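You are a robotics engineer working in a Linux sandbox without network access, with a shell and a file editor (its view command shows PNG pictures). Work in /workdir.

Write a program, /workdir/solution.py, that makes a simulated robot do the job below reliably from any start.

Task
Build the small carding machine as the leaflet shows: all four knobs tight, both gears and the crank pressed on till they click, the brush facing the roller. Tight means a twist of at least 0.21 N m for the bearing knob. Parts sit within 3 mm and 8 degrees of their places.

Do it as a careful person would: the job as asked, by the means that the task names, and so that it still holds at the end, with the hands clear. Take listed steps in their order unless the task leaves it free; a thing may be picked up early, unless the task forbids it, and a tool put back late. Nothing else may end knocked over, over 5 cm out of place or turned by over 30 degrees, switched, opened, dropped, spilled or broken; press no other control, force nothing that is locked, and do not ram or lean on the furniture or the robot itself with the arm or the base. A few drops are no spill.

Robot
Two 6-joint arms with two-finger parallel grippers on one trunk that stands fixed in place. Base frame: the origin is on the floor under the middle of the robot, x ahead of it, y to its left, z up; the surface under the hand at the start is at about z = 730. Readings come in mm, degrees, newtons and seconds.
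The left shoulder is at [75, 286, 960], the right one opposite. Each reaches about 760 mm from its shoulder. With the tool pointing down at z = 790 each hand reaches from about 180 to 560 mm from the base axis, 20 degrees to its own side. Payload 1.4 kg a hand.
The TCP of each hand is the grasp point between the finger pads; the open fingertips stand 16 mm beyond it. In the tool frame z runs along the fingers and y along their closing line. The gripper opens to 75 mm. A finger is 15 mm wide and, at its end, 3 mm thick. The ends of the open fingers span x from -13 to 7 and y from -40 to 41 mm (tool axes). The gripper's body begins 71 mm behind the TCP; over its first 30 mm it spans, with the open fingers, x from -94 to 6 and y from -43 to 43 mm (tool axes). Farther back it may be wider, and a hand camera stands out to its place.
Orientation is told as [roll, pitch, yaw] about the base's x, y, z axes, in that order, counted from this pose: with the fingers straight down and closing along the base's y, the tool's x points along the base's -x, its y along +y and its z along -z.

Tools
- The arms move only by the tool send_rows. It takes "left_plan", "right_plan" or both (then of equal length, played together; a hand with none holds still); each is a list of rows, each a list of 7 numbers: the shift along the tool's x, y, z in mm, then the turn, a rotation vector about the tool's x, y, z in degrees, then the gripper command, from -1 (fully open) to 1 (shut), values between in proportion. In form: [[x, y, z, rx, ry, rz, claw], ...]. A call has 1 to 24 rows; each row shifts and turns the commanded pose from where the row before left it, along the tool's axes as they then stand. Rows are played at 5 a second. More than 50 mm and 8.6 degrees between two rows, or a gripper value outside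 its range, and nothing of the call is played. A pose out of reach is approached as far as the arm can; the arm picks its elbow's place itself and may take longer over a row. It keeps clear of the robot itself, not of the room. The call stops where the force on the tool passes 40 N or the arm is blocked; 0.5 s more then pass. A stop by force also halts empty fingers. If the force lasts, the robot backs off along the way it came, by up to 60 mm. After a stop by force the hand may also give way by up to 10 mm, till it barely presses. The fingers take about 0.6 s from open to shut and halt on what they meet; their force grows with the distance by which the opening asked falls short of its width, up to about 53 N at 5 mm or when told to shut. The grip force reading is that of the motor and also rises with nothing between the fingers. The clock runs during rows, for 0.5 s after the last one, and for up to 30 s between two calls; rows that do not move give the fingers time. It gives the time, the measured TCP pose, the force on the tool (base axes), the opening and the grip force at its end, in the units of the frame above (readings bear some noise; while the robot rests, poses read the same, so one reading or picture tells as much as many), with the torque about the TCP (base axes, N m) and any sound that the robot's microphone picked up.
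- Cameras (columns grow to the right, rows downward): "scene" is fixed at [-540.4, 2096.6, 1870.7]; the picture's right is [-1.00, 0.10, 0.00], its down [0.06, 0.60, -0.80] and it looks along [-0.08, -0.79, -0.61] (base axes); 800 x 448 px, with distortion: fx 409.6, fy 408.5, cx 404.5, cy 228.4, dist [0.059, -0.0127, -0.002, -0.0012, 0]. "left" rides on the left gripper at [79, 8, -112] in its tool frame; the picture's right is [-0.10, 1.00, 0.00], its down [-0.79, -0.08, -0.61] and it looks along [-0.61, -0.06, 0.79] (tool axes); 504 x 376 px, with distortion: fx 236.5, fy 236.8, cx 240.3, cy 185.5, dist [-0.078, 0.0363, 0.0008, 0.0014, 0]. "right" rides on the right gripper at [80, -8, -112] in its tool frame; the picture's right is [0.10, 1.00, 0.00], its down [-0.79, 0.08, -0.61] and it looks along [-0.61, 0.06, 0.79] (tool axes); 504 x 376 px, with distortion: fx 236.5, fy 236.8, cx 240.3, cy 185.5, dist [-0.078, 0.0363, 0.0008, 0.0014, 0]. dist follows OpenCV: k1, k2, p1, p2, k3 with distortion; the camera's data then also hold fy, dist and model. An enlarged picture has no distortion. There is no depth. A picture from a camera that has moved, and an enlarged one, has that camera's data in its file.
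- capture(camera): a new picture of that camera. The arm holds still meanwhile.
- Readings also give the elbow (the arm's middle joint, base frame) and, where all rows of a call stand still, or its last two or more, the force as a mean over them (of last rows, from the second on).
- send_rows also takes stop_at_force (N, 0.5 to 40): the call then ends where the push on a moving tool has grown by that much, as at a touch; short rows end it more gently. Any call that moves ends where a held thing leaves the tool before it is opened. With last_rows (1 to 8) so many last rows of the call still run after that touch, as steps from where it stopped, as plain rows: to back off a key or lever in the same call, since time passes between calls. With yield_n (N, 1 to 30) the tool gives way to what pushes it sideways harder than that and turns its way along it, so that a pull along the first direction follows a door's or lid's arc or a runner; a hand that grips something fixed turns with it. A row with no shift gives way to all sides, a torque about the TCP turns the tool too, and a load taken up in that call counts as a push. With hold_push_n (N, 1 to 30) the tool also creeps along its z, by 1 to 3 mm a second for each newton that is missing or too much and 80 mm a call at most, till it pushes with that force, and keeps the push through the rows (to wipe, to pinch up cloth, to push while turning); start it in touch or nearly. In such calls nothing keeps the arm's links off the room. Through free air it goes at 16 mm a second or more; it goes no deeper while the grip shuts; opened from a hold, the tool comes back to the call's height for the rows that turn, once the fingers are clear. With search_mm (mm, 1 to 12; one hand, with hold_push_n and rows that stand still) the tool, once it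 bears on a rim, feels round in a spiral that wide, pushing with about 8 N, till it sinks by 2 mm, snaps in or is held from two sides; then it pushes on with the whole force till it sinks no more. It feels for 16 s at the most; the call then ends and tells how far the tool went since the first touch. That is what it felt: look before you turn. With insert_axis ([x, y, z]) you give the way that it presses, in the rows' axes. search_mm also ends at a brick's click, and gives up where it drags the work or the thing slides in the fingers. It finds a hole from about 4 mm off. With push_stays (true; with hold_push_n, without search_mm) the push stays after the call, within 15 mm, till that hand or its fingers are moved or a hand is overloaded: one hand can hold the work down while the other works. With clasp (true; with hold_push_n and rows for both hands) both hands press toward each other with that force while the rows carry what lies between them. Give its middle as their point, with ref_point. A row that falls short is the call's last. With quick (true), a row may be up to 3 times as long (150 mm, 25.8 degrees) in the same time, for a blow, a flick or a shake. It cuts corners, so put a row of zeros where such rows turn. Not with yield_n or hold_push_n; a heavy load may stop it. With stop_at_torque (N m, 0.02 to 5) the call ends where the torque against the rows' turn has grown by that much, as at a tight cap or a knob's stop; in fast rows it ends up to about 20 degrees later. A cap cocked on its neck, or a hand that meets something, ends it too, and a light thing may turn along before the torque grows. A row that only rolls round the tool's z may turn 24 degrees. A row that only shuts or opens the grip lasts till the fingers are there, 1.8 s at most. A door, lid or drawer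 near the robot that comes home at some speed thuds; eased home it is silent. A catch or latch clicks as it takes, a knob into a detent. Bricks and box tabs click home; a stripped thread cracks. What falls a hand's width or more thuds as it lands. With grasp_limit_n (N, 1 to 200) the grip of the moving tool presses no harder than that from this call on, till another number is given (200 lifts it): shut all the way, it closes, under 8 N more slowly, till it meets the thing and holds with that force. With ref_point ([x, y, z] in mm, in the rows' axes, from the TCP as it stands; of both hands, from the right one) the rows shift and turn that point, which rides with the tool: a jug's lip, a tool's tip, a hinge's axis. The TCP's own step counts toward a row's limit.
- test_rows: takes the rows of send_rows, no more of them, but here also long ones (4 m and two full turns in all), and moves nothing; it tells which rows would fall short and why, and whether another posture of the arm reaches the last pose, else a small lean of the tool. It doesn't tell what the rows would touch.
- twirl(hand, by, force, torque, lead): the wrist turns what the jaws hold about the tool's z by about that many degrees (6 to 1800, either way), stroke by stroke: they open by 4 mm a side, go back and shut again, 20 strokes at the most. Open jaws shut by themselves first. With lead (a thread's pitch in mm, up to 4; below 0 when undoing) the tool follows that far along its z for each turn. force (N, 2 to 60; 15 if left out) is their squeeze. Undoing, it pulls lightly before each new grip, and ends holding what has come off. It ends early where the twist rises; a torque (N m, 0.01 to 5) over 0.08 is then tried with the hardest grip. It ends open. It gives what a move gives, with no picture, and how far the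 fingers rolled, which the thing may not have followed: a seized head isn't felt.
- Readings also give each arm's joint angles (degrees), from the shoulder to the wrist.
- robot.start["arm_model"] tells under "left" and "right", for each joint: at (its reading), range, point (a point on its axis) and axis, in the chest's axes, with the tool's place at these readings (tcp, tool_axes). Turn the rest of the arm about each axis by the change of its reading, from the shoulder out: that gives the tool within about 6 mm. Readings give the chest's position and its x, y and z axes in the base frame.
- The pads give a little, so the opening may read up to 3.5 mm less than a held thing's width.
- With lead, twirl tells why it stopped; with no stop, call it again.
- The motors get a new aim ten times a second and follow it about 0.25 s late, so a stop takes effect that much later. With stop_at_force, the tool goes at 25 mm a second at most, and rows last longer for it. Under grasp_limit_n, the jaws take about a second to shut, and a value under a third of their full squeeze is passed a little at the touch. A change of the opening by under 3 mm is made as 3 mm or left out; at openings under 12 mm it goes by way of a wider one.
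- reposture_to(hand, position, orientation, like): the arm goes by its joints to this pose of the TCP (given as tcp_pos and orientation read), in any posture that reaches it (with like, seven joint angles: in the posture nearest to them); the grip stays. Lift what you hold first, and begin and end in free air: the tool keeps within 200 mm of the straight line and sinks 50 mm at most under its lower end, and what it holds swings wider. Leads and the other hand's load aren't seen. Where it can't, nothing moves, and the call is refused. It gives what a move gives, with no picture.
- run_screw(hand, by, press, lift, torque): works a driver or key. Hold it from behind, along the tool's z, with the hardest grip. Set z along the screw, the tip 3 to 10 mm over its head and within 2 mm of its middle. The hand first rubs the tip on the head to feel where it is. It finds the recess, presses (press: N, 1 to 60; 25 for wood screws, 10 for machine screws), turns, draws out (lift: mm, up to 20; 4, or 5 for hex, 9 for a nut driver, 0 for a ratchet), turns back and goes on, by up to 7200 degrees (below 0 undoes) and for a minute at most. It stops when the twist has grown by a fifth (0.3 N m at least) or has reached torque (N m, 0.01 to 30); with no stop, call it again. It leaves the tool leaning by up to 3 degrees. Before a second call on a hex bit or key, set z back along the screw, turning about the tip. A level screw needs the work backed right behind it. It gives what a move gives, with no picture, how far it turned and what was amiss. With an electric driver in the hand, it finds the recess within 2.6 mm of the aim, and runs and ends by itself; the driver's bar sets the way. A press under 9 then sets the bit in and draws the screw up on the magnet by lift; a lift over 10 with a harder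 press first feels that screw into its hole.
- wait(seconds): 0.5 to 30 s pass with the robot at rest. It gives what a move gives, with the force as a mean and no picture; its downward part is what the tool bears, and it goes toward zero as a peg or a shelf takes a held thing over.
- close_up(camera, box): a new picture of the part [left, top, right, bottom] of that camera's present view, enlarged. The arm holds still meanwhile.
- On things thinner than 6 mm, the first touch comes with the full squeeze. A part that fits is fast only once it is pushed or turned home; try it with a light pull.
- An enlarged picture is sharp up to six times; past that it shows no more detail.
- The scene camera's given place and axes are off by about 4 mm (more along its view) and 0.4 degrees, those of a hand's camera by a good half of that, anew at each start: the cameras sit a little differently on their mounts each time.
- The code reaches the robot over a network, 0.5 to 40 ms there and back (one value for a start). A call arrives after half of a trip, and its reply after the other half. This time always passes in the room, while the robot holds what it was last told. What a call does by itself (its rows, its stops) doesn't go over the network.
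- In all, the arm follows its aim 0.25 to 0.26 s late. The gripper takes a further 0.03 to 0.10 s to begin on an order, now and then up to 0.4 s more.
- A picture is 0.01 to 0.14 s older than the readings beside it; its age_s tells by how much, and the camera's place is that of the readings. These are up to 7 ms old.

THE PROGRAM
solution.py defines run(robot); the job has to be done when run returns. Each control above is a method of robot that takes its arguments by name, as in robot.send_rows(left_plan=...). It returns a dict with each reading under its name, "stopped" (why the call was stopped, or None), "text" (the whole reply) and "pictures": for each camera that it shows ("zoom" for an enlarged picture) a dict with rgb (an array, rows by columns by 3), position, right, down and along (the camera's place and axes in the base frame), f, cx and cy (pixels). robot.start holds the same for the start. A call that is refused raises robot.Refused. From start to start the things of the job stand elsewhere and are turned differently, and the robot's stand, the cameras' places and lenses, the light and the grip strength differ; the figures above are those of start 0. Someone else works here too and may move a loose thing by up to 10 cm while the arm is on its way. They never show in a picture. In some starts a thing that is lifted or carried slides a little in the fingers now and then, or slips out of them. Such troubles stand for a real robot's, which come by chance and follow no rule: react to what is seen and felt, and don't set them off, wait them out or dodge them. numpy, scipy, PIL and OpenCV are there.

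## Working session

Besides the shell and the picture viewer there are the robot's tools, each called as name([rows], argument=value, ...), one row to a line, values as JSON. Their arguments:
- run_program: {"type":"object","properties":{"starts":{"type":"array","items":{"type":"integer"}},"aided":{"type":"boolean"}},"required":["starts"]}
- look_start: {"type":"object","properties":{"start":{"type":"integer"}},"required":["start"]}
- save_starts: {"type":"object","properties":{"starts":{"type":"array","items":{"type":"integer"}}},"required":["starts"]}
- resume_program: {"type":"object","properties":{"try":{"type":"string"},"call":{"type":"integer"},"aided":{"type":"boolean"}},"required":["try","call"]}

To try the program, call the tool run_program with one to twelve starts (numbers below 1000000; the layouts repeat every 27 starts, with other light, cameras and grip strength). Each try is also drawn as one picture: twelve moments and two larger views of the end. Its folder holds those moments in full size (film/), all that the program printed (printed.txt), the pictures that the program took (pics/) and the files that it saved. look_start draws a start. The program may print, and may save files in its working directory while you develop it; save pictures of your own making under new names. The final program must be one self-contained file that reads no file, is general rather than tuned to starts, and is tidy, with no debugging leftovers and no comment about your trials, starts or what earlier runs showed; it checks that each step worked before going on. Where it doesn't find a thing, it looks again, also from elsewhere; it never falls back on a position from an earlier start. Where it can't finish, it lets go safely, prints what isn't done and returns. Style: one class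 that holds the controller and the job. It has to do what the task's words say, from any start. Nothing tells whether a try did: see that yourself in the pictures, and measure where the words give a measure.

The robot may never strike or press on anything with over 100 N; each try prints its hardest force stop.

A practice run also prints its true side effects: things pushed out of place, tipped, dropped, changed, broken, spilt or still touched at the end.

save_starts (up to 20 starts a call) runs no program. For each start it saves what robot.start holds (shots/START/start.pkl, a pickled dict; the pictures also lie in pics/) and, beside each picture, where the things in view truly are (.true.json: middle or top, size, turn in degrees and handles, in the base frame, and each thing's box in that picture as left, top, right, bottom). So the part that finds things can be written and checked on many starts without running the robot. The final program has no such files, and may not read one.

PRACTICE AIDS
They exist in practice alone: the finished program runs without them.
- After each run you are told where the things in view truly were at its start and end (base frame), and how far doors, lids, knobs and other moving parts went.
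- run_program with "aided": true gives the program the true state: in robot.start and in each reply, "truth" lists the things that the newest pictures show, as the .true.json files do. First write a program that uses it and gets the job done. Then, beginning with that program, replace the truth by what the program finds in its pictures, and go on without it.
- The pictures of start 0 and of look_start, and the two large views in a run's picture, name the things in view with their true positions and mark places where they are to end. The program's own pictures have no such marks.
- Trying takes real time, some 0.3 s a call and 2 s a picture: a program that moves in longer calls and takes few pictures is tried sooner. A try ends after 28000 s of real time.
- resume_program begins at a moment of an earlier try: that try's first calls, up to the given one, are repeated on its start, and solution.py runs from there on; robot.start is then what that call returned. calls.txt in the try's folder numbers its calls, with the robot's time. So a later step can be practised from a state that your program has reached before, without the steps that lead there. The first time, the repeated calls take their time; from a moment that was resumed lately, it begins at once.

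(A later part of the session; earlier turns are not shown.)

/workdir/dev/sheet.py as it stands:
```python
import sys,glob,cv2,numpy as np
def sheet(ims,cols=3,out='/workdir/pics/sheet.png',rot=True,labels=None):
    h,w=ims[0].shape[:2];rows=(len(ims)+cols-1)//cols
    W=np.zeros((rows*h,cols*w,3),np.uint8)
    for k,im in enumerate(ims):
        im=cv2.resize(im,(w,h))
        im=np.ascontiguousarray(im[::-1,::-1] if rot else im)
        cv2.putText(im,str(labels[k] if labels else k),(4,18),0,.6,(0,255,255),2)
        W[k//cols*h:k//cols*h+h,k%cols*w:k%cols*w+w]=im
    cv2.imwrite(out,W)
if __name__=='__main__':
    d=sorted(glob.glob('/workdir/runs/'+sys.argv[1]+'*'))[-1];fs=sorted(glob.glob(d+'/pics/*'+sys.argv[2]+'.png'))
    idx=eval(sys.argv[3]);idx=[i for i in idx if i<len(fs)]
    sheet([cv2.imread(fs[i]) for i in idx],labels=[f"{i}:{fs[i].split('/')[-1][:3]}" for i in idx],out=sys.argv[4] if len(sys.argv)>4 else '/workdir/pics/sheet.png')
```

```bash
cd /workdir/dev/src; cat f_finding.py
```

```text
    # ------------------------------------------------------------ finding

    def surprise(self, view, without=()):
        """On a coarse raster: the depth of what is known, and how much better each stuff explains the colour."""
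        tone = tones(cv2.resize(view.rgb, tuple(view.size // 4), interpolation=cv2.INTER_AREA))
        rows, columns = np.indices(tone.shape[:2])
        pixels = np.stack([columns, rows], -1).reshape(-1, 2) * 4 + 1.5
        camera = self.eye(view)
        rays = np.c_[(pixels - view.centre) / view.f, np.ones(len(pixels))] @ camera[:3, :3].T
        depth, expected = (v.reshape(rows.shape) for v in self.first_hits(camera[:3, 3], rays, without=without))
        likely = np.exp(-mismatch(tone[..., None, :], slice(None)) / 2) / STUFF_SPREAD.prod(2)
        likely = likely.transpose(2, 3, 0, 1)
        likely = likely + 0.1 * likely[:, ::-1] + 0.5 * likely[STUFF['any']].max(0) + 0.2
        known = [likely[k].max(0) * cv2.dilate(np.uint8(expected == k), np.ones((3, 3))) for k in np.unique(expected)]
        ratio = np.clip(np.log(likely / np.max(known, 0)), -3, 3) * self.in_view(view, pixels).reshape(rows.shape)
        ratio = np.where((expected == STUFF['any']) & np.isfinite(depth), np.minimum(ratio, 0), ratio)
        return SimpleNamespace(view=view, camera=camera, rays=rays, depth=depth, ratio=ratio)

    def colour_score(self, model, poses, maps):
        """How well a model's skin at each pose explains colours that nothing known explains; 1 is a full view."""
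        skin, score = model.skin, np.zeros(len(poses))
        shaded = (poses[:, 2, :3] @ skin.normal.T < 0.6).astype(int)
        for m in maps:
            relative = inverse(m.camera) @ poses
            middle = carry(relative, [model.centre])[:, 0]
            reach = m.view.size / 2 + (m.view.f * length(model.extent) / np.maximum(middle[:, 2:], 1))
            near = np.flatnonzero((np.abs(self.project(m.view, middle) - m.view.size / 2) < reach).all(1))
            point = carry(relative[near], skin.point)
            cell = np.floor(self.project(m.view, point) / 4).astype(int)
            inside = ((cell >= 0) & (cell < m.view.size // 4)).all(-1) & (point[..., 2] > 20)
            column, row = np.moveaxis(cell * inside[..., None], -1, 0)
            facing = -(skin.normal @ np.swapaxes(relative[near, :3, :3], 1, 2) * unit(point)).sum(-1)
            shown = inside & (facing > 0) & (point[..., 2] < m.depth[row, column] + 8)
            score[near] += (m.ratio[skin.stuff, shaded[near], row, column] * facing * shown) @ skin.area
        return score / (0.75 * skin.area.sum())

    def heights(self):
        """A function that sets poses down on the bare bench or, where piled, on whatever is known to lie there."""
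        bench = self.where(self.bench)
        x, y = grid(np.arange(-260, 400, 5.0), np.arange(-640, 700, 5.0))
        top = carry(bench, [1e5 * Z])[0]
        depth = self.first_hits(top, carry(bench, np.c_[x, y, 0 * x]) - top)[0]
        bare = np.where((np.abs(x) < 165) & (np.abs(y) < 440), 0.0, -9)
        levels = np.stack([bare, np.clip((1 - depth) * 1e5, -9, 140)]).reshape(2, 132, -1)
        levels[1] = cv2.erode(levels[1], np.ones((2, 2)))

        def set_down(model, poses, piled):
            points = carry(inverse(bench) @ poses, model.hull[::len(model.hull) // 120 + 1])
            i, j = np.moveaxis(np.clip(np.rint((points[..., :2] + [260, 640]) / 5), 0, [131, 267]).astype(int), -1, 0)
            return shifted(poses, (levels[piled[:, None], i, j] - points[..., 2]).max(1)[:, None] * Z)
        return set_down

    def evolve(self, poses, tags, score, jitter, settle, apart):
        """Improve poses by random changes that shrink, keeping several distinct ones alive. Best first."""
        for scale in (1, 1, 0.8, 0.6, 0.45, 0.3, 0.2, 0.12, 0):
            poses = settle(poses, tags)
            merit, kept = score(poses), []
            order = np.argsort(-merit)
            while len(order) and len(kept) < 12 + 40 * scale:
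                kept.append(order[0])
                order = order[length(difference(poses[order[:1]], poses[order]) / apart) > 1.1 - 0.6 * scale]
            parents = np.r_[kept, self.random.choice(kept, int(500 * (scale > 0)))].astype(int)
            change = self.random.normal(size=(len(parents), 6)) * jitter * scale * (np.arange(len(parents)) >= len(kept))[:, None]
            poses, tags = nudged(poses[parents], change), tags[parents]
        return poses, merit[kept]

    def candidates(self, model, views, near=None):
        """Poses at which a thing that has come to rest might lie, by its colours, with their scores."""
        maps, set_down = [self.surprise(view) for view in views], self.heights()
        level = self.where(self.bench)[2, 3] + np.sort(model.extent)[0]
        common = np.bincount(model.skin.stuff, model.skin.area, len(STUFFS)) > 0.25 * model.skin.area.sum()
        seeds, weights = [], []
        for m in maps:
            ahead = np.minimum((level - m.camera[2, 3]) / np.minimum(m.rays[:, 2], -1e-3), m.depth.ravel())
            seeds.append(m.camera[:3, 3] + ahead[:, None] * m.rays)
            weights.append(np.maximum(cv2.blur(m.ratio[common].max((0, 1)), (2, 2)).ravel(), 0) ** 2 * (ahead / m.view.f) ** 2)
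        seeds, weights = np.concatenate(seeds), np.concatenate(weights)
        spot = carry(inverse(self.where(self.bench)), seeds)
        weights = weights * (np.abs(spot[:, 0] - 40) < 260) * (np.abs(spot[:, 1]) < 620)
        weights *= 1 if near is None else np.exp(-(length(seeds - near) / 150) ** 2)
        if not weights.any():
            return [], []
        count, hull = 4000, ConvexHull(model.hull)
        corners = model.hull[hull.simplices]
        area = length(np.cross(corners[:, 1] - corners[:, 0], corners[:, 2] - corners[:, 0]))
        down = hull.equations[self.random.choice(len(area), count, p=area / area.sum()), :3]
        R = spin(2, self.random.uniform(0, 360, count)) @ turning(
            unit(np.cross(down, -Z) + 1e-6 * X) * np.degrees(np.arccos(np.clip(-down[:, 2:], -1, 1))))
        R[::3] = Rotation.random(len(R[::3]), self.random).as_matrix()
        anchors = model.centre + 0.4 * model.extent * self.random.uniform(-1, 1, (count, 3))
        places = seeds[self.random.choice(len(seeds), count, p=weights / weights.sum())]
        poses, centred = pose(places + (R @ (model.centre - anchors)[..., None])[..., 0], R), pose(-model.centre)
        size = length(model.extent)
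        tilt, yaw = np.minimum(12, 300 / size), np.minimum(25, 700 / size)
        found, merit = self.evolve(
            poses, (self.random.uniform(size=count) < 0.25).astype(int),
            lambda T: self.colour_score(model, T @ centred, maps) - 0.004 * (T[:, 2, 3] - level),
            np.array([3 + size / 12] * 3 + [tilt, tilt, yaw]),
            lambda T, piled: set_down(model, T @ centred, piled) @ inverse(centred), np.array([8 + size / 6] * 3 + [70] * 3))
        return found @ centred, merit

    def try_pose(self, thing, T, views, doubt):
        """Fit a thing to views from a guess. Gives the evidence for it, its support and the state reached."""
        before = self.snapshot()
        self.believe(thing, thing.parent, inverse(self.where(thing.parent)) @ T, doubt)
        thing.support = thing.evidence = 0.0
        self.match(views, [thing])
        trial = SimpleNamespace(evidence=thing.evidence, support=thing.support, pose=self.where(thing), state=self.snapshot())
        self.restore(before)
        return trial

    def best_guise(self, thing, trial, views):
        """The best of a fit and of the fits of the thing's other guises at the same place; upright wins a tie."""
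        centre = pose(thing.model.centre)
        others = [self.try_pose(thing, trial.pose @ centre @ pose(R=R) @ inverse(centre), views, [1.5, 1.5, 1, 3, 3, 1])
                  for R in thing.model.guises[1:]]
        return max([trial] + others, key=lambda t: t.evidence + 0.5 * t.pose[2, 2])

    def find(self, thing, views, near=None):
        """Search kept views for a thing that lies loose somewhere; with near, its last place is tried too."""
        model, tried, trials = thing.model, [], []
        guesses = [] if thing.lost else [(self.where(thing), 0.3)]
        thing.lost, thing.parent = True, self.bench
        poses, scores = self.candidates(model, views, near)
        for T, score in zip(poses, scores):
            if score > max(0.15, 0.4 * scores[0]) and len(tried) < 5 and all(
                    distance(model, carry(inverse(other) @ T, model.hull)).max() > 7 for other in tried):
                tried.append(T)
                guesses.append((T, score))
        for T, score in guesses:
            trial = self.try_pose(thing, T, views, [4, 4, 1.5, 7, 7, min(10, 400 / length(model.extent))])
            trials += [(trial.evidence + 3 * score, trial)] if trial.support > FOUND else []
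        thing.lost = not trials
        if trials:
            best = self.best_guise(thing, max(trials, key=lambda item: item[0])[1], views)
            self.restore(best.state)
            self.loosen(thing, [1, 1, 0.5, 1, 1, 0.5])
            thing.support = best.support
        return not thing.lost

    def find_bench(self, views):
        """Find the board by its colours, then let its edges and those of the things on it set the arms right."""
        self.bench = self.add_thing('bench', None, np.eye(4), [25, 30, 3, 0.1, 0.1, 3])
        self.frame = self.add_thing('frame', self.bench, FRAME_HOME, [1, 1, 0.1, 0.05, 0.05, 0.3])
        for kind, place in HOLDERS:
            self.add_thing(kind, self.bench, pose(place), [0.7, 0.7, 0.3, 1, 1, 1])
        maps = [self.surprise(view, without=self.things) for view in views]
        marks = [(MODELS['bench'], np.eye(4), 4)] + [(t.model, t.local, 1) for t in (self.frame, self.named('large gear')[0])]
        x, y, yaw = grid(np.arange(300, 720, 40), np.arange(-320, 400, 40), np.arange(-24, 25, 8))
        poses, _ = self.evolve(pose(np.c_[x, y, 0 * x + BOARD_HEIGHT], spin(2, yaw)), 0 * x,
                               lambda T: sum(share * self.colour_score(m, T @ local, maps) for m, local, share in marks),
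                               np.array([20, 20, 0, 0, 0, 3]), lambda T, _: T, np.array([40] * 3 + [8] * 3))
        start = self.snapshot()
        for T in poses:
            self.restore(start)
            self.bench.local = T
            if all(self.match([view], self.things)[0] > 0.45 for view in views):
                return True
        return False

    def hands_for(self, points):
        """The free hands, the one nearest to the points first."""
        return sorted((hand for hand in SIDE if not self.arms[hand].load),
                      key=lambda hand: length(points.mean(0) - SHOULDER * [1, SIDE[hand], 1]))

    def survey(self):
        """Look over the whole bench, each round from other sides, till nothing is missing."""
        x, y = grid([-115, -40, 40, 115], [-135, -45, 45, 135])
        tiles = [(a, side * b) for side in (1, -1) for a, b in ((-90, 130), (130, 130), (130, 390), (-90, 390))]
        views, sights = [], {tile: [] for tile in tiles}
        for _ in range(3):
            for tile in tiles:
                points = carry(self.where(self.bench), np.c_[x + tile[0], y + tile[1], 0 * x + 10])
                for hand in self.hands_for(points):
                    with contextlib.suppress(Trouble):
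                        views.append(self.look_at(hand, points, (330, 400, 480), unlike=sights[tile]))
                        sights[tile].append(views[-1].sight)
                        break
            for thing in self.things:
                if thing.lost:
                    thing.checked = False
                    self.find(thing, views)
            if not any(thing.lost for thing in self.things):
                return

    def inspect(self, thing):
        """Look closely, from two sides, at where a part is thought to lie; then further round that place."""
        cloud = carry(self.where(thing), thing.model.cloud)
        middle, size = cloud.mean(0), length(thing.model.extent)
        ground = np.r_[middle[:2], self.where(self.bench)[2, 3] + 15] + 130 * CUBE * [1, 1, 0]
        views = []
        for points, ranges in ((np.r_[cloud, middle + 30 * CUBE], size + np.array([150, 200, 270])), (ground, (330, 400))):
            for _ in range(2):
                hand = self.hands_for(points)[0]
                views.append(self.look_at(hand, points, ranges, [thing], [view.sight for view in views]))
            if self.find(thing, views, middle):
                thing.checked = points is not ground
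                return
        self.survey()
        if thing.lost:
            raise Trouble(f'the {thing.kind} is not to be seen')

    def named(self, kind):
        return [thing for thing in self.things if thing.kind == kind]
```

```bash
cd /workdir/dev/src; cat g_motion.py h_planning.py
```

```text
    # ------------------------------------------------------------ keeping clear

    def arm_shape(self, hand, q, opening=None):
        """Centres (..., n, 3) and radii of spheres that fill a hand and its arm."""
        local = hand_centres(self.opening(hand) if opening is None else opening)
        links, radii = arm_spheres(hand, q)
        centres = np.concatenate([carry(self.tool_at(hand, q), local), carry(self.base_error(hand), links)], -2)
        return centres, np.r_[HAND_SPHERES[:, 3], radii]

    def gaps(self, centres, radii, without=(), beyond=30.0):
        """The least distance from each set of spheres (m, n, 3) to the things on the bench."""
        points, radii = centres.reshape(-1, 3), np.broadcast_to(radii, centres.shape[:-1]).ravel()
        gap = np.full(len(points), beyond)
        for thing in self.things:
            if thing.lost or any(thing is t for t in without):
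                continue
            model = thing.model
            local = carry(inverse(self.where(thing)), points)
            near = (np.abs(local - model.centre) - model.extent).max(1) < radii + beyond
            for size in (radii <= 13, radii > 13):
                chosen = np.flatnonzero(near & size)
                if len(chosen):
                    found = distance(model, local[chosen], beyond + radii[chosen].max()) - radii[chosen]
                    gap[chosen] = np.minimum(gap[chosen], found)
        return gap.reshape(centres.shape[:-1]).min(-1)

    def arms_gap(self, centres, radii, other_centres, other_radii):
        """The least distance from each set of spheres (m, n, 3) to one other set."""
        gap = np.full(len(centres), np.inf)
        for centre, radius in zip(other_centres, other_radii):
            gap = np.minimum(gap, (length(centres - centre) - radii).min(-1) - radius)
        return gap

    def own_gap(self, hand, q, opening):
        """The room between a hand and the robot itself, both as it truly stands and as the robot reads it."""
        both = np.array([q, self.as_read(hand, q)])
        links, radii = arm_spheres(hand, both)
        bulk = HAND_SPHERES[:, 3] > 9
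        centres = np.concatenate([carry(forward(hand, both)[0], hand_centres(opening)[..., bulk, :]), links[..., :1, :]], -2)
        sizes = np.r_[HAND_SPHERES[bulk, 3], radii[0]]
        trunk = distance(TRUNK, centres.reshape(-1, 3)).reshape(centres.shape[:-1]) - sizes
        upper_arm = length(centres[0, :, -21:-1, None] - links[0, :, None, -3:]) - sizes[-21:-1, None] - radii[-3:]
        return np.minimum(trunk.min((0, 2)), upper_arm.min((1, 2)))

    def clearance(self, hand, q, opening=None, without=(), with_load=False, mind_other=False, beyond=30.0):
        """The room left round an arm at each of the joint angles q (m, 6)."""
        load, opening = self.arms[hand].load, self.opening(hand) if opening is None else opening
        centres, radii = self.arm_shape(hand, q, opening)
        gap = self.own_gap(hand, q, opening)
        if load and with_load:
            cloud = carry(self.tool_at(hand, q) @ load.local, load.model.cloud)
            gap = np.minimum(gap, distance(TRUNK, cloud.reshape(-1, 3)).reshape(len(q), -1).min(1))
            centres, radii = np.concatenate([centres, cloud], 1), np.pad(radii, (0, cloud.shape[1]))
        skipped = [*without, load] + ([] if mind_other else [self.arms[OTHER[hand]].load])
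        gap = np.minimum(gap, self.gaps(centres, radii, skipped, beyond))
        if mind_other:
            other = self.arm_shape(OTHER[hand], self.joints(OTHER[hand]))
            near = (length(other[0][:, None] - centres.reshape(-1, 3)[::7]).min(1) < 170) & (other[1] > 4)
            gap = np.minimum(gap, self.arms_gap(centres, radii, other[0][near], other[1][near]) - 10)
        return gap

    def lead_out(self, hand, q):
        """The nearest joint angles, a straight move up or back from q, that leave arm and load good room."""
        T, steps = self.tool_at(hand, q), np.arange(0, 90, 8.0)
        ways = unit(np.array([Z, -T[:3, 2], Z - T[:3, 2], -X, Z - X]))
        lines, room = self.joints_for(hand, shifted(T, steps[:, None] * ways[:, None]))
        gap = self.clearance(hand, lines.reshape(-1, 6), with_load=True, mind_other=True, beyond=20).reshape(room.shape)
        passable = np.minimum.accumulate(np.where((room > 2) | (steps == 0), gap, -np.inf), 1) > gap[0, 0] - 0.7
        return lines.reshape(-1, 6)[np.where(passable, np.minimum(gap, 18) - 0.06 * steps, -np.inf).argmax()]

    def route(self, hand, start, goal, margin=22.0):
        """Joint angles to pass on the way to goal, such that arm and load keep clear of everything."""
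        ends = forward(hand, [start, goal])[0]
        end_gaps = self.clearance(hand, np.array([start, goal]), with_load=True, mind_other=True)
        stops = [start, goal, self.rest_joints(hand)]
        for T, rise, back in itertools.product(ends, (35, 80, 140, 210), (0, 0.6)):
            inward = unit((SHOULDER * [1, SIDE[hand], 1] - T[:3, 3]) * [1, 1, 0])
            q, room = backward(hand, shifted(T, rise * (Z + back * inward)))
            stops += [q] if room > 2 else []
        for T, back in itertools.product(ends, (40, 90)):
            q, room = backward(hand, T @ pose(-back * Z))
            stops += [q] if room > 2 else []
        for share in self.random.uniform(size=20):
            q = start + share * (goal - start) + self.random.normal(size=6) * 18 - [0, 20, 0, 0, 0, 0]
            stops += [q] if backward(hand, forward(hand, q)[0])[1] > 10 and q[2] > 25 else []
        stops = np.array(stops)
        roomy = self.clearance(hand, stops, with_load=True, mind_other=True) > margin
        vias = [k for k in range(2, len(stops)) if roomy[k]]
        cost = length((stops[:, None] - stops) * [1.5, 1.5, 1.2, 0.8, 0.8, 0.5]) + 8
        ways = [(0, *via, 1) for count in (0, 1, 2) for via in itertools.permutations(vias, count)]
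        ways += [(0, a, 2, b, 1) for a, b in itertools.permutations(vias[1:], 2) if roomy[2]]
        ways.sort(key=lambda way: cost[way[:-1], way[1:]].sum())
        free = {}

        def passable(a, b):
            if (a, b) not in free:
                q = np.linspace(stops[a], stops[b], int(cost[a, b] / 2.5) + 2)
                tools = forward(hand, q)[0]
                need = np.full(len(q), margin)
                for end, gap in zip(ends, end_gaps):
                    need = np.minimum(need, gap - 1 + 0.15 * length(tools[:, :3, 3] - end[:3, 3]))
                free[a, b] = (self.clearance(hand, q, with_load=True, mind_other=True, beyond=margin + 1) > need).all()
            return free[a, b]

        for way in ways:
            legs = list(zip(way, way[1:]))
            if len(free) < 150 and all(free.get(leg, True) for leg in legs) and all(passable(*leg) for leg in legs):
                return stops[list(way)]
        raise Trouble(f'no clear way for the {hand} arm')

    @staticmethod
    def rest_joints(hand):
        return backward(hand, pose([270, SIDE[hand] * 320, 1010], spin(1, -15) @ DOWN))[0]

    # ------------------------------------------------------------ moving

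    def as_read(self, hand, q):
        """The joint readings at which the arm truly stands at q."""
        return q - self.joint_error(hand, q - self.joint_error(hand, q))

    def play(self, hand, aims, **options):
        """Command a run of poses. Gives False where the robot ended it early."""
        arm = self.arms[hand]
        for first in range(0, len(aims), 24):
            chunk = np.asarray(aims[first:first + 24])
            steps = inverse(np.concatenate([[arm.aim], chunk[:-1]])) @ chunk
            rows = np.c_[steps[:, :3, 3], Rotation.from_matrix(steps[:, :3, :3]).as_rotvec(degrees=True),
                         np.full(len(steps), arm.claw)]
            self.take_reading(self.robot.send_rows(**{hand + '_plan': rows.round(4).tolist()}, **options))
            arm.aim = chunk[-1]
            if self.reading['stopped'] or 'out of reach' in self.reading['text']:
                arm.aim = self.read_pose(hand)
                return False
        return True

    def follow(self, hand, stops, pace=1.0):
        """Go through true joint angles in straight joint moves, easing in and out."""
        self.arms[hand].sag = np.zeros(6)
        stops = [backward(hand, self.arms[hand].aim)[0]] + [self.as_read(hand, q) for q in stops]
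        q = np.concatenate([np.linspace(a, b, 40, endpoint=False) for a, b in zip(stops, stops[1:])] + [stops[-1:]])
        tools = forward(hand, q)[0]
        steps = difference(tools[:-1], tools[1:])
        effort = np.maximum.reduce([length(steps[:, :3]) / 36, length(steps[:, 3:]) / 7.5,
                                    np.abs(np.diff(q, axis=0)).max(1) / 8]) / pace
        done = np.r_[0, np.cumsum(effort + 1e-9)]
        speeds = np.ones(int(done[-1]) + 3)
        speeds[[0, -2, -1]] = 0.5, 0.5, 0.2
        marks = np.cumsum(speeds) / speeds.sum() * done[-1]
        return self.play(hand, forward(hand, np.array([np.interp(marks, done, joint) for joint in q.T]).T)[0])

    def travel(self, hand, goal):
        """Like go_to, but the other arm makes room if it has to."""
        alone, together = (self.clearance(hand, goal[None], with_load=True, mind_other=minded)[0] for minded in (False, True))
        if together < min(alone, 25) and not self.arms[OTHER[hand]].load:
            self.rest(OTHER[hand])
        try:
            self.go_to(hand, goal)
        except Trouble:
            if self.reading['stopped'] or self.arms[OTHER[hand]].load:
                raise
            self.rest(OTHER[hand])
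            self.go_to(hand, goal)

    def go_to(self, hand, goal):
        """Go to true joint angles by a clear way, with a straight run where start or end is tight."""
        start = self.joints(hand)
        stops = self.route(hand, self.lead_out(hand, start), self.lead_out(hand, goal))
        arrived = np.abs(stops[0] - start).max() < 0.3 or self.glide(hand, self.tool_at(hand, stops[0]), 14)
        arrived = arrived and self.follow(hand, stops[1:])
        arrived = arrived and (np.abs(stops[-1] - goal).max() < 0.3 or self.glide(hand, self.tool_at(hand, goal), 10))
        if not arrived:
            raise Trouble(f'the {hand} arm was stopped on its way')

    def rest(self, hand):
        if np.abs(self.joints(hand) - self.rest_joints(hand)).max() > 4:
            self.go_to(hand, self.rest_joints(hand))

    def trace(self, hand, tools, **options):
        """Lead the tool through true poses that lie close together."""
        q = self.as_read(hand, self.joints_for(hand, tools)[0]) + self.arms[hand].sag
        return self.play(hand, forward(hand, q)[0], **options)

    def aimed(self, hand):
        """The true pose that the tool would have if nothing held it back."""
        q = backward(hand, self.arms[hand].aim)[0] - self.arms[hand].sag
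        return self.tool_at(hand, q + self.joint_error(hand, q))

    def glide(self, hand, goal, step=8.0, **options):
        """Move the tool along a straight line."""
        start = self.aimed(hand)
        change = difference(start, goal)
        count = int(max(length(change[:3]), 2 * length(change[3:])) / step) + 1
        return self.trace(hand, nudged(start, np.outer(np.arange(1, count + 1) / count, change)), **options)

    def settle(self, hand, goal, spots, tolerance, way=Z):
        """Correct the aim till spots that ride on the tool stand within tolerance; along way counts less."""
        for _ in range(7):
            if not self.glide(hand, goal):
                raise Trouble(f'the {hand} hand was stopped')
            here = self.where(hand)
            miss = carry(here, spots) - carry(goal, spots)
            if length(miss - 0.6 * np.outer(miss @ way, way)).max() < tolerance:
                return
            wanted, reached = self.joints_for(hand, np.array([goal, here]))[0]
            self.arms[hand].sag = np.clip(self.arms[hand].sag + 0.75 * (wanted - reached), -4, 4)

    def fingers(self, hand, opening):
        self.arms[hand].claw = float(np.clip(1 - 2 * opening / FULL_OPENING, -1, 1))
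        self.play(hand, [self.arms[hand].aim])

    def snap(self, hand, points=None, least=90):
        """A view from a hand's camera, enlarged to just hold the given points."""
        lens = self.arms[hand].lens
        size = np.array(lens['rgb'].shape[1::-1])
        low, high = np.zeros(2), size
        if points is not None:
            seen = carry(inverse(self.camera(hand)), points)
            pixels = lens['f'] * seen[:, :2] / np.maximum(seen[:, 2:], 20) + [lens['cx'], lens['cy']]
            pixels = np.clip(pixels, 0, size)
            half = size / 2 * np.clip(((np.ptp(pixels, axis=0) + 24) / size).max(), least / size[0], 1)
            middle = np.clip((pixels.min(0) + pixels.max(0)) / 2, half, size - half)
            low, high = middle - half, middle + half
        picture = self.robot.close_up(camera=hand, box=[int(round(v)) for v in (*low, *high)])['pictures']['zoom']
        if self.bench is None:
            self.balance(hand, picture)
        return self.prepare_view(hand, picture)

    def viewpoints(self, hand, points, ranges, through=(), unlike=()):
        """Joint angles from which the hand's camera sees the points, the best first.

        The things in through hide nothing; lines of sight like those in unlike are avoided.
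        """
        arm, target = self.arms[hand], points.mean(0)
        away, bearing, slant, roll = grid(ranges, np.arange(0, 360, 20), (12, 27, 42, 57, 72), (-60, -30, 0, 30, 60))
        R = spin(2, bearing) @ spin(1, -slant) @ DOWN @ spin(2, roll) @ spin(1, 17)
        sight = R @ spin(1, -17) @ Z
        q, room = self.joints_for(hand, pose(target - away[:, None] * sight - R @ arm.mount[:3, 3], R))
        cameras = self.tool_at(hand, q) @ arm.mount
        seen = carry(inverse(cameras), points)
        across, down = seen[..., 0] / seen[..., 2], seen[..., 1] / seen[..., 2]
        framed = (np.abs(across) < 1) & (down > -0.77) & (down < -0.12)
        cost = away / 250 + slant / 90 + length(q - self.joints(hand)) / 120
        for earlier in unlike:
            cost += 2 * np.exp(-(length(sight - earlier) / 0.5) ** 2)
        chosen = np.flatnonzero((room > 20) & (cameras[:, 0, 3] > 150))
        chosen = chosen[np.argsort((cost - 4 * framed.mean(1))[chosen])[:150]]
        if len(chosen):
            chosen = chosen[self.clearance(hand, q[chosen], with_load=True, mind_other=True) > 25][:50]
        centres, radii = self.arm_shape(OTHER[hand], self.joints(OTHER[hand]))
        for k in chosen:
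            origin = cameras[k, :3, 3]
            rays = points - origin
            along = np.clip((centres - origin) @ rays.T / (rays ** 2).sum(1), 0, 1)
            free = (length(origin + along[..., None] * rays - centres[:, None]) > radii[:, None]).all(0)
            free &= self.first_hits(origin, rays, without=through)[0] > 1 - 3 / length(rays)
            cost[k] -= 5 * (framed[k] & free).mean()
        return q[chosen[np.argsort(cost[chosen])]]

    def look_at(self, hand, points, ranges, through=(), unlike=()):
        """Bring a hand's camera to a good place and take in a view of the points."""
        for q in self.viewpoints(hand, points, ranges, through, unlike)[:6]:
            try:
                self.travel(hand, q)
            except Trouble:
                continue
            view = self.snap(hand, points)
            self.absorb([view])
            view.sight = unit(points.mean(0) - self.camera(hand)[:3, 3])
            return self.keep(view)
        raise Trouble(f'the {hand} camera has no place to look from')


    # ------------------------------------------------------------ choosing grips

    def hold_costs(self, hand, tools, widths, way, without):
        """What it costs to stand at each tool pose, to back off from it, and to draw the part out along way."""
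        stages = np.stack([tools, tools @ pose(-BACK_OFF * Z), shifted(tools, way / 2), shifted(tools, way)])
        q, room = self.joints_for(hand, stages)
        room, costs = room.min(0), np.full(len(tools), np.inf)
        body = carry(tools, [[-44, 0, -110]])[:, 0]
        left = np.flatnonzero((room > 5) & (body[:, 2] > self.where(self.bench)[2, 3] + 25))
        gap = np.full(len(tools), np.inf)
        for stage in q:
            if len(left):
                found = self.clearance(hand, stage[left], widths[left] + SPARE, without, beyond=9)
                gap[left] = np.minimum(gap[left], found)
                left = left[found > 0.5]
        costs[left] = 40 / room[left] + 4 * np.exp(-gap[left] / 2.5) + 1.5 * (1 + tools[left, 2, 2])
        return costs

    def way_out(self, thing):
        """The shift that frees a part from its seat or from what stands round it."""
        T, frame = self.where(thing), self.where(self.frame)
        for place in self.seats:
            short, aside = self.offset(thing, place)
            if place.kind == thing.kind and short.min() < place.entry and aside.max() < 4:
                return frame[:3, :3] @ place.way * (place.entry - short.min() + HOVER)
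        rises = np.arange(15, 80, 10)
        free = self.gaps(carry(shifted(T, np.outer(rises, Z)), thing.model.cloud), 0.0, [thing]) > 8
        return rises[free.argmax()] * Z

    def offset(self, thing, place):
        """How far the spots of a part are short of its seat, and how far to the side of it."""
        on_frame = inverse(self.where(self.frame)) @ self.where(thing) @ GRIPS[thing.kind].turns
        miss = carry(on_frame, place.spots) - carry(place.poses[0], place.spots)
        miss = miss[length(miss).max(1).argmin()]
        short = miss @ place.way
        return short, length(miss - np.outer(short, place.way))

    def seat_costs(self, hand, thing, place, tools, widths):
        """Costs (seat pose, grip) of bringing a part home with each of the grips."""
        frame = self.where(self.frame)
        way = frame[:3, :3] @ place.way * (place.entry + HOVER)
        return np.array([self.hold_costs(hand, T @ tools, widths, way, [thing]) for T in frame @ place.poses])

    def end_costs(self, thing, place):
        """For each hand and grip, the cost at the seat of the best grip of that family."""
        grips, costs = GRIPS[thing.kind], {}
        for hand in SIDE:
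            each = self.seat_costs(hand, thing, place, grips.tool, grips.width).min(0)
            costs[hand] = np.tile(each.reshape(len(grips.turns), -1).min(0), len(grips.turns))
        return costs

    def start_costs(self, thing):
        grips, way = GRIPS[thing.kind], self.way_out(thing)
        return {hand: self.hold_costs(hand, self.where(thing) @ grips.tool, grips.width, way, [thing]) for hand in SIDE}

    def meeting_poses(self, thing, count):
        """Poses in the free air between the arms at which a part might change hands."""
        places = self.random.uniform([260, -110, 890], [420, 110, 1000], (count, 3))
        return pose(places, Rotation.random(count, self.random).as_matrix()) @ pose(-thing.model.centre)

    def meeting_costs(self, hand, poses, tools):
        """Costs (pose, grip) of holding a part in the air with each of the grips."""
        held = poses[:, None] @ tools
        room = np.minimum(self.joints_for(hand, held)[1], self.joints_for(hand, held @ pose(-BACK_OFF * Z))[1])
        crossing = SIDE[hand] * held[..., 1, 2]
        fit = (room > 15) & (held[..., 2, 2] < 0.35) & (crossing < 0.3)
        return np.where(fit, 40 / np.maximum(room, 15) + crossing + 1, np.inf)

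    @staticmethod
    def hands_apart(tools, widths, other_tools, other_widths):
        """The room between two hands on one part, for each pair of grips."""
        radii = HAND_SPHERES[:, 3] + 0.06 * (14 - HAND_SPHERES[:, 2])
        others = carry(other_tools, hand_centres(other_widths + SPARE)).reshape(-1, 3)
        return np.array([((cdist(own, others) - radii[:, None]).min(0).reshape(len(other_tools), -1) - radii).min(1)
                         for own in carry(tools, hand_centres(widths + SPARE))])

    def plan(self, thing, starts, ends):
        """The cheapest run of holds (hand, tool pose on the part, width) that brings a part to its seat."""
        grips, nodes = GRIPS[thing.kind], {}
        for hand in SIDE:
            noise = self.random.uniform(0, 3, len(grips.cost))
            ranks = [np.argsort(grips.cost + cost + noise)[:count]
                     for cost, count in ((starts[hand], 45), (ends[hand], 60), (noise, 45))]
            chosen = np.unique(np.concatenate(ranks + [[(grips.cost + starts[hand] + ends[hand]).argmin()]]))
            nodes[hand] = SimpleNamespace(tool=grips.tool[chosen], width=grips.width[chosen], cost=grips.cost[chosen],
                                          start=starts[hand][chosen], end=ends[hand][chosen])
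        if isinstance(thing.parent, str):
            own, width = nodes[thing.parent], self.arms[thing.parent].width
            own.tool[0], own.width[0], own.cost[0], own.start[0] = inverse(thing.local), width, 0, 0
            own.end[0] = ends['held']
        runs = {hand: [(cost, [(hand, k)]) for k, cost in enumerate(n.cost + n.start)] for hand, n in nodes.items()}
        best, links = (np.inf, None), None
        for handovers in range(3):
            done = [(cost + end, run) for hand in SIDE for (cost, run), end in zip(runs[hand], nodes[hand].end)]
            best = min([best] + done, key=lambda item: item[0])
            if best[0] < (handovers + 1) * (HANDOVER + 4) or handovers == 2:
                break
            links = links or self.links(thing, nodes)
            totals = {hand: np.array([cost for cost, _ in runs[OTHER[hand]]])[:, None] + links[hand] for hand in SIDE}
            runs = {hand: [(totals[hand][i, k] + nodes[hand].cost[k], runs[OTHER[hand]][i][1] + [(hand, k)])
                           for k, i in enumerate(totals[hand].argmin(0))] for hand in SIDE}
        if best[1] is None:
            raise Trouble(f'no grip brings the {thing.kind} to its place')
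        return [SimpleNamespace(hand=hand, tool=nodes[hand].tool[k], width=nodes[hand].width[k], cost=best[0])
                for hand, k in best[1]]

    def links(self, thing, nodes):
        """For each taking hand, the cost (giver's grip, taker's grip) of a handover."""
        left, right, poses = nodes['left'], nodes['right'], self.meeting_poses(thing, 300)
        strain = np.full((len(left.tool), len(right.tool)), np.inf)
        for a, b in zip(self.meeting_costs('left', poses, left.tool), self.meeting_costs('right', poses, right.tool)):
            strain = np.minimum(strain, a[:, None] + b)
        apart = self.hands_apart(left.tool, left.width, right.tool, right.width)
        cost = np.where(apart > 2, HANDOVER + strain + 5 * np.exp(-np.abs(apart) / 4), np.inf)
        return {'right': cost, 'left': cost.T}
```

```bash
cd /workdir/dev/src; cat i_handling.py j_job.py; cat ../dbg.py ../ed.py ../see.py
```

```text
    # ------------------------------------------------------------ handling a part

    def views_of(self, thing, hands, spots=()):
        """From each camera, a view of a thing with its surroundings and enlarged ones of the spots it can see."""
        T, views = self.where(thing), []
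        for hand in hands:
            views.append(self.snap(hand, carry(T, thing.model.centre + (thing.model.extent + 25) * CUBE)))
            for spot in spots:
                pixel = self.project(views[-1], carry(inverse(self.camera(hand)), [spot]))
                if length(thing.model.extent) > 40 and self.in_view(views[-1], pixel)[0]:
                    views.insert(0, self.snap(hand, spot + 20 * CUBE))
        return views

    def holds(self, hand, width):
        return max(width - 7.5, 0.35 * width) < self.opening(hand) < width + 3

    def watch(self, thing, hands, spots=()):
        """Measure anew how a held part sits in the fingers, and how it stands to what is round it."""
        if not self.holds(thing.parent, self.arms[thing.parent].width):
            raise Trouble(f'the {thing.kind} has left the fingers')
        views = self.views_of(thing, hands, spots)
        for slid in (1, 5):
            self.loosen(thing, slid * SLIP, 10 * Z)
            self.absorb(views)
            if thing.support > FOUND:
                return
        raise Trouble(f'the {thing.kind} is not seen in the fingers')

    def grasp(self, thing, hold):
        """Take a part, from where it lies or from the other hand."""
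        hand, giver = hold.hand, thing.parent if isinstance(thing.parent, str) else None
        arm, spot, planned = self.arms[hand], [10 * Z], self.where(thing)
        self.fingers(hand, hold.width + SPARE)
        self.travel(hand, self.joints_for(hand, planned @ hold.tool @ pose(-BACK_OFF * Z))[0])
        for back in (BACK_OFF, 0):
            self.settle(hand, self.where(thing) @ hold.tool @ pose(-back * Z), spot, 1 + back / 10)
            if giver:
                self.watch(thing, SIDE)
            else:
                self.loosen(thing, [2, 2, 0.5, 1, 1, 1] if back else [0.5] * 6)
                self.absorb(self.views_of(thing, [hand]))
                if back and (thing.support < FOUND or length(difference(planned, self.where(thing))) > 12):
                    thing.checked = False
                    raise Trouble(f'the {thing.kind} is not where it was')
        self.settle(hand, self.where(thing) @ hold.tool, spot, 1.0)
        self.fingers(hand, 0)
        if not self.holds(hand, hold.width):
            self.fingers(hand, hold.width + SPARE)
            self.back_off(hand)
            thing.checked = False
            raise Trouble(f'the grip on the {thing.kind} missed')
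        held = inverse(self.where(hand)) @ self.where(thing) @ hold.tool
        squared = pose(held[:3, 3] * [1, 0, 1], turning(np.degrees(np.cross(held[:3, 1], Y))) @ held[:3, :3])
        self.believe(thing, hand, squared @ inverse(hold.tool), [0.1] * 6)
        self.loosen(thing, [0.5, 0.4, 0.5, 0.8, 1, 0.8], 10 * Z)
        arm.load, arm.width = thing, hold.width
        if giver:
            self.arms[giver].load = None
            self.fingers(giver, self.arms[giver].width + SPARE)
            self.back_off(giver)

    def back_off(self, hand):
        self.glide(hand, self.where(hand) @ pose(-BACK_OFF * Z))

    def release(self, thing, parent):
        """Open the fingers and draw the hand back; the part then rides on parent."""
        hand = thing.parent
        self.believe(thing, parent, inverse(self.where(parent)) @ self.where(thing), [1, 1, 2, 2, 2, 1])
        self.arms[hand].load = None
        self.fingers(hand, self.arms[hand].width + SPARE)
        self.back_off(hand)

    def hand_over(self, thing, hold):
        """Hold a part out where the other hand can take it with the given grip."""
        giver, taker = thing.parent, hold.hand
        poses, own = self.meeting_poses(thing, 3000), inverse(thing.local)
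        cost = (self.meeting_costs(giver, poses, own[None]) + self.meeting_costs(taker, poses, hold.tool[None]))[:, 0]
        for k in np.argsort(cost)[:min(np.isfinite(cost).sum(), 40)]:
            q = self.joints_for(giver, poses[k] @ own)[0]
            taking = self.joints_for(taker, poses[k] @ hold.tool @ pose(np.outer([0, -BACK_OFF], Z)))[0]
            centres, radii = self.arm_shape(giver, q)
            room = min(self.clearance(giver, q[None], with_load=True)[0], self.clearance(taker, taking).min(),
                       self.arms_gap(*self.arm_shape(taker, taking), centres[radii > 20], radii[radii > 20]).min() + 10)
            if room > 25:
                self.rest(taker)
                self.travel(giver, q)
                return self.grasp(thing, hold)
        raise Trouble(f'no place to pass the {thing.kind} on')

    def fetch(self, thing, place):
        """Get a part into a hand, in a grip with which it can be put on its seat. Gives the pose to bring it to."""
        grips, ends = GRIPS[thing.kind], self.end_costs(thing, place)
        for _ in range(4):
            if not isinstance(thing.parent, str):
                hold, way = self.plan(thing, self.start_costs(thing), ends)[0], self.way_out(thing)
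                self.grasp(thing, hold)
                self.glide(hold.hand, shifted(self.where(hold.hand), way), 5)
            hand = thing.parent
            self.watch(thing, [hand])
            turned = grips.turns @ inverse(thing.local)
            costs = self.seat_costs(hand, thing, place, turned, np.full(len(turned), self.arms[hand].width))
            ends['held'] = costs.min()
            holds = self.plan(thing, {side: np.full(len(grips.cost), np.inf) for side in SIDE}, ends)
            if len(holds) == 1:
                k, turn = np.unravel_index(costs.argmin(), costs.shape)
                thing.local = inverse(turned[turn])
                return place.poses[k]
            self.hand_over(thing, holds[1])
        raise Trouble(f'no good grip on the {thing.kind}')

    def post_watcher(self, thing, spots):
        """Bring the free hand's camera to where it sees the spots from another side. Gives the cameras to use."""
        hand = thing.parent
        points = (spots[:, None] + 9 * CUBE).reshape(-1, 3)
        sight = unit(points.mean(0) - self.camera(hand)[:3, 3])
        for q in self.viewpoints(OTHER[hand], points, (230, 300, 380, 470), [self.frame], [sight, -Z])[:4]:
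            with contextlib.suppress(Trouble):
                self.go_to(OTHER[hand], q)
                return list(SIDE)
        return [hand]

    def engage(self, thing, place, goal):
        """Line a held part up with its seat and feel it in by a few millimetres. Gives the cameras that see it."""
        hand = thing.parent
        bite = min(place.entry, 9)

        def tool(short):
            return self.where(self.frame) @ shifted(goal, short * place.way) @ inverse(thing.local)

        def spots():
            return carry(self.where(self.frame) @ shifted(goal, place.entry * place.way), place.spots)

        way = self.where(self.frame)[:3, :3] @ place.way
        self.travel(hand, self.joints_for(hand, tool(place.entry + HOVER))[0])
        hands = self.post_watcher(thing, spots())
        self.watch(thing, hands)
        for attempt in range(6):
            for short, tolerance in ((5, 1.2), (3, 0.6)):
                self.settle(hand, tool(place.entry + short), carry(thing.local, place.spots), tolerance, way)
                self.watch(thing, hands, spots()) if short == 5 else None
            bottom = tool(place.entry - bite)
            self.glide(hand, bottom, 2.5)
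            for radius in (1.5, 2.5):
                if (self.where(hand) - bottom)[:3, 3] @ way > 3.5:
                    self.stir(hand, bottom, way, radius)
            self.watch(thing, hands)
            short, aside = self.offset(thing, place)
            if short.max() < place.entry - 3 and aside.max() < 2.5:
                return hands
            self.glide(hand, tool(place.entry + HOVER / 2))
        raise Trouble(f'the {thing.kind} does not go in')

    def stir(self, hand, goal, way, radius):
        """Circle about a pose, square to way, in a spiral that opens and closes again."""
        across = unit(np.cross(way, [0.1, 1, 0.1]))
        angle = np.arange(24)[:, None] * 2 * np.pi / 6.5
        size = radius * np.interp(np.arange(24), (0, 9, 18, 23), (0.4, 1, 1, 0))[:, None]
        self.trace(hand, shifted(goal, size * (np.cos(angle) * across + np.sin(angle) * np.cross(way, across))))

    def set_on(self, thing, place, goal):
        """Put a held part on its seat and let go."""
        hand = thing.parent
        hands = self.engage(thing, place, goal)
        way = self.where(self.frame)[:3, :3] @ place.way
        bottom = self.where(self.frame) @ shifted(goal, -2 * place.way) @ inverse(thing.local)
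        self.glide(hand, bottom, 4)
        if (self.where(hand) - bottom)[:3, 3] @ way > 5:
            self.stir(hand, bottom, way, 1.5)
        self.release(thing, self.frame)
        return hands

    def seated(self, thing, place, hands):
        """Whether the cameras show a part on its seat."""
        self.absorb(self.views_of(thing, hands))
        short, aside = self.offset(thing, place)
        return thing.support > FOUND and np.abs(short).max() < 1.8 and aside.max() < 2.5

    # ------------------------------------------------------------ the job

    def prepare(self):
        if not self.find_bench([self.snap(hand) for hand in SIDE]):
            raise Trouble('the board is not to be seen')
        for kind in LOOSE:
            self.add_thing(kind, self.bench, np.eye(4), np.ones(6)).lost = True
        for hand in SIDE:
            self.rest(hand)
        self.survey()

    def choose(self, place):
        """The part that is most easily brought to a seat."""
        used = [other.part for other in self.seats]
        parts = [t for t in self.named(place.kind) if not any(t is u for u in used)]
        if any(t.lost for t in parts):
            self.survey()
        parts = [t for t in parts if not t.lost]
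        if not parts:
            raise Trouble(f'no {place.kind} is to be seen')
        if len(parts) == 1:
            return parts[0]
        ends, grips = self.end_costs(parts[0], place), GRIPS[place.kind]
        return min(parts, key=lambda t: min((grips.cost + cost + np.minimum(ends[hand], 30)).min()
                                            for hand, cost in self.start_costs(t).items()))

    def mount(self, place):
        thing = self.choose(place)
        while not thing.checked:
            self.inspect(thing)
        goal = self.fetch(thing, place)
        hands = self.set_on(thing, place, goal)
        if not self.seated(thing, place, hands):
            raise Trouble(f'the {place.name} does not sit right')
        self.believe(thing, self.frame, goal, [0.4, 0.4, 0.2, 0.3, 0.3, 0.3])
        place.part = thing
import sys,pickle,time,os,types
sys.path.insert(0,'/workdir/dev')
import job
from job import *
from sheet import sheet
np.set_printoptions(precision=2,suppress=True,linewidth=170)
def overlay(b,view,things=None,z=1,text=''):
    im=cv2.resize(np.clip(view.rgb,0,255).astype(np.uint8)[...,::-1],None,fx=z,fy=z)
    cs,_=cv2.findContours(cv2.resize(view.covered,None,fx=z,fy=z),cv2.RETR_LIST,cv2.CHAIN_APPROX_NONE);cv2.drawContours(im,cs,-1,(120,0,120),1)
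    for t in things or [t for t in b.things if not t.lost]:
        l=b.outline(view,t,3/z)
        if l is None: continue
        lk,pl=b.edge_profiles(view,l,.5);hit=(lk*(np.abs(pl)<1.5)).max(1)
        for u,h in zip(l.pixel,hit):
            im[int((u[1]+.5)*z),int((u[0]+.5)*z)]=(255,255,0) if h>.25 else (255,0,255)
    im=np.ascontiguousarray(im[::-1,::-1]);cv2.putText(im,text,(4,im.shape[0]-6),0,.45,(0,255,255),1)
    return im
def save(b,f,**extra):
    r=b.robot;b.robot=None;ms=[t.model for t in b.things]
    for t in b.things: t.model=None
    d={k:v for k,v in b.__dict__.items() if not callable(v)};d['reading']={k:v for k,v in b.reading.items() if k!='pictures'}
    pickle.dump((d,extra),open(f,'wb'));b.robot=r
    for t,m in zip(b.things,ms): t.model=m
def load(f,robot=None,cls=None):
    d,extra=pickle.load(open(f,'rb'));b=object.__new__(cls or CardingMachineBuilder);b.__dict__.update(d);b.robot=robot
    for t in b.things: t.model=MODELS[t.kind]
    return b,types.SimpleNamespace(**extra)
def edit(f,*pairs):
    f='/workdir/dev/src/'+f;s=open(f).read()
    for a,b in pairs:
        assert s.count(a)==1,(s.count(a),a)
        s=s.replace(a,b)
    open(f,'w').write(s)
def method(f,name,text):
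    """replace a method (or function) by text"""
    import re
    f='/workdir/dev/src/'+f;s=open(f).read()
    m=re.search(r'^( *)(@staticmethod\n *)?def '+name+r'\(',s,re.M);ind=m.group(1)
    e=re.search(r'^(?: {0,%d})(def |@|# -|class |[A-Z_]+ =)'%len(ind),s[m.end():],re.M)
    end=m.end()+e.start() if e else len(s)
    open(f,'w').write(s[:m.start()]+(text.strip('\n')+('\n\n' if ind else '\n\n\n') if text else '')+s[end:])
import sys,glob,cv2,numpy as np
from sheet import sheet
d=sorted(glob.glob('/workdir/runs/'+sys.argv[1]+'*'))[-1];ims=[];lab=[]
for a in sys.argv[2:]:
    n,*k=a.split(':');im=cv2.imread(f'{d}/o/{int(n):03d}.jpg');c=im.shape[1]//504
    for j in ([int(x) for x in k] or range(c)): ims.append(im[:,504*j:504*j+504]);lab.append(f'{n}:{j}')
sheet(ims,min(len(ims),4 if len(ims)>6 or len(ims)==4 else 3),rot=False,labels=lab)
```

```bash
cd /workdir/runs; ls; ls 027*; head -5 027*/calls.txt; tail -5 027*/calls.txt; wc -l 027*/calls.txt; tail -22 027*/log.txt | cut -c1-260
```

```text
002_start1
004_start0
005_start0
006_start0
007_start4
008_start4
009_start11
009_start20
010_start11
011_start4
012_start4
013_start20
014_start22
015_start22
016_start22
017_start0
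018_start1
018_start10
018_start11
018_start12
018_start2
018_start3
018_start4
018_start5
018_start6
018_start7
018_start8
018_start9
019_start14
019_start15
019_start16
019_start17
019_start18
019_start19
019_start20
019_start21
019_start22
019_start23
019_start25
019_start26
020_start11
020_start22
021_start22
022_start22
023_start22
024_start18
025_start22
026_start22
027_start22
calls.txt
cp_far_cap.pkl
cp_near_cap.pkl
cp_small_roller.pkl
film
film.png
log.txt
o
pics
printed.txt
solution.py
1 0.0 s close_up
2 0.1 s close_up
3 4.5 s send_rows
4 6.6 s send_rows
5 9.4 s send_rows
357 387.3 s close_up
358 388.5 s send_rows
359 392.0 s send_rows
360 393.3 s send_rows
361 394.5 s send_rows
361 027_start22/calls.txt
 343   373  plan cap 7.9 right at[-0.0 -72.5 13.0] z[-0.0 -0.5 -0.9]
 343   373  > grasp cap
 344   376   fingers right 28 -> 28.0
 346   380   settle right 1 miss [-0.3 0.1 1.5]
 347   380   look#68 r cam [0.2 -1.2 0.4] | frame 0.89/54  | cap 1.00/101 [-0.1 -0.1 0.2 -0.2 0.1 0.1]
 351   384   settle right 4 miss [0.5 -0.5 -0.8]
 352   384   look#69 r cam [0.2 0.2 0.3] | frame 0.98/47  | cap 0.92/133 [-0.4 -0.2 0.2 -0.3 0.0 -0.0]
 354   385   settle right 2 miss [0.7 0.1 -0.6]
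 355   386   fingers right 0 -> 17.1
 357   387  look#70 r cam [-0.0 -0.0 -0.2] | frame 0.95/44  | cap 1.00/98 [0.0 0.1 -0.3 0.2 0.2 0.0]
 357   387  plan cap 2.1 right at[0.0 -72.5 12.2] z[0.0 -0.5 -0.9]
 357   387  > engage cap near cap
 361   394   STOP right stopped in row 4 (right hand): the held thing left the tool; the commanded pose is now the measured one None right joints allow a turn about the tool's z of: [130.0, -110.0] stopped in row 4 (right hand): the held thing left the tool; t
 361   394   TROUBLE the right arm was stopped on its way
 361   394     ~~~~~~~~~~~^^^^^^^^^^^^^^^^^^^^^^^^^^^^^^^^^^^^^^^^^^^^^^^^^^^^^^^^^^^
  File "/workdir/dev/job.py", line 1358, in travel
    self.go_to(hand, goal)
    ~~~~~~~~~~^^^^^^^^^^^^
  File "/workdir/dev/job.py", line 1373, in go_to
    raise Trouble(f'the {hand} arm was stopped on its way')
job.Trouble: the right arm was stopped on its way
```

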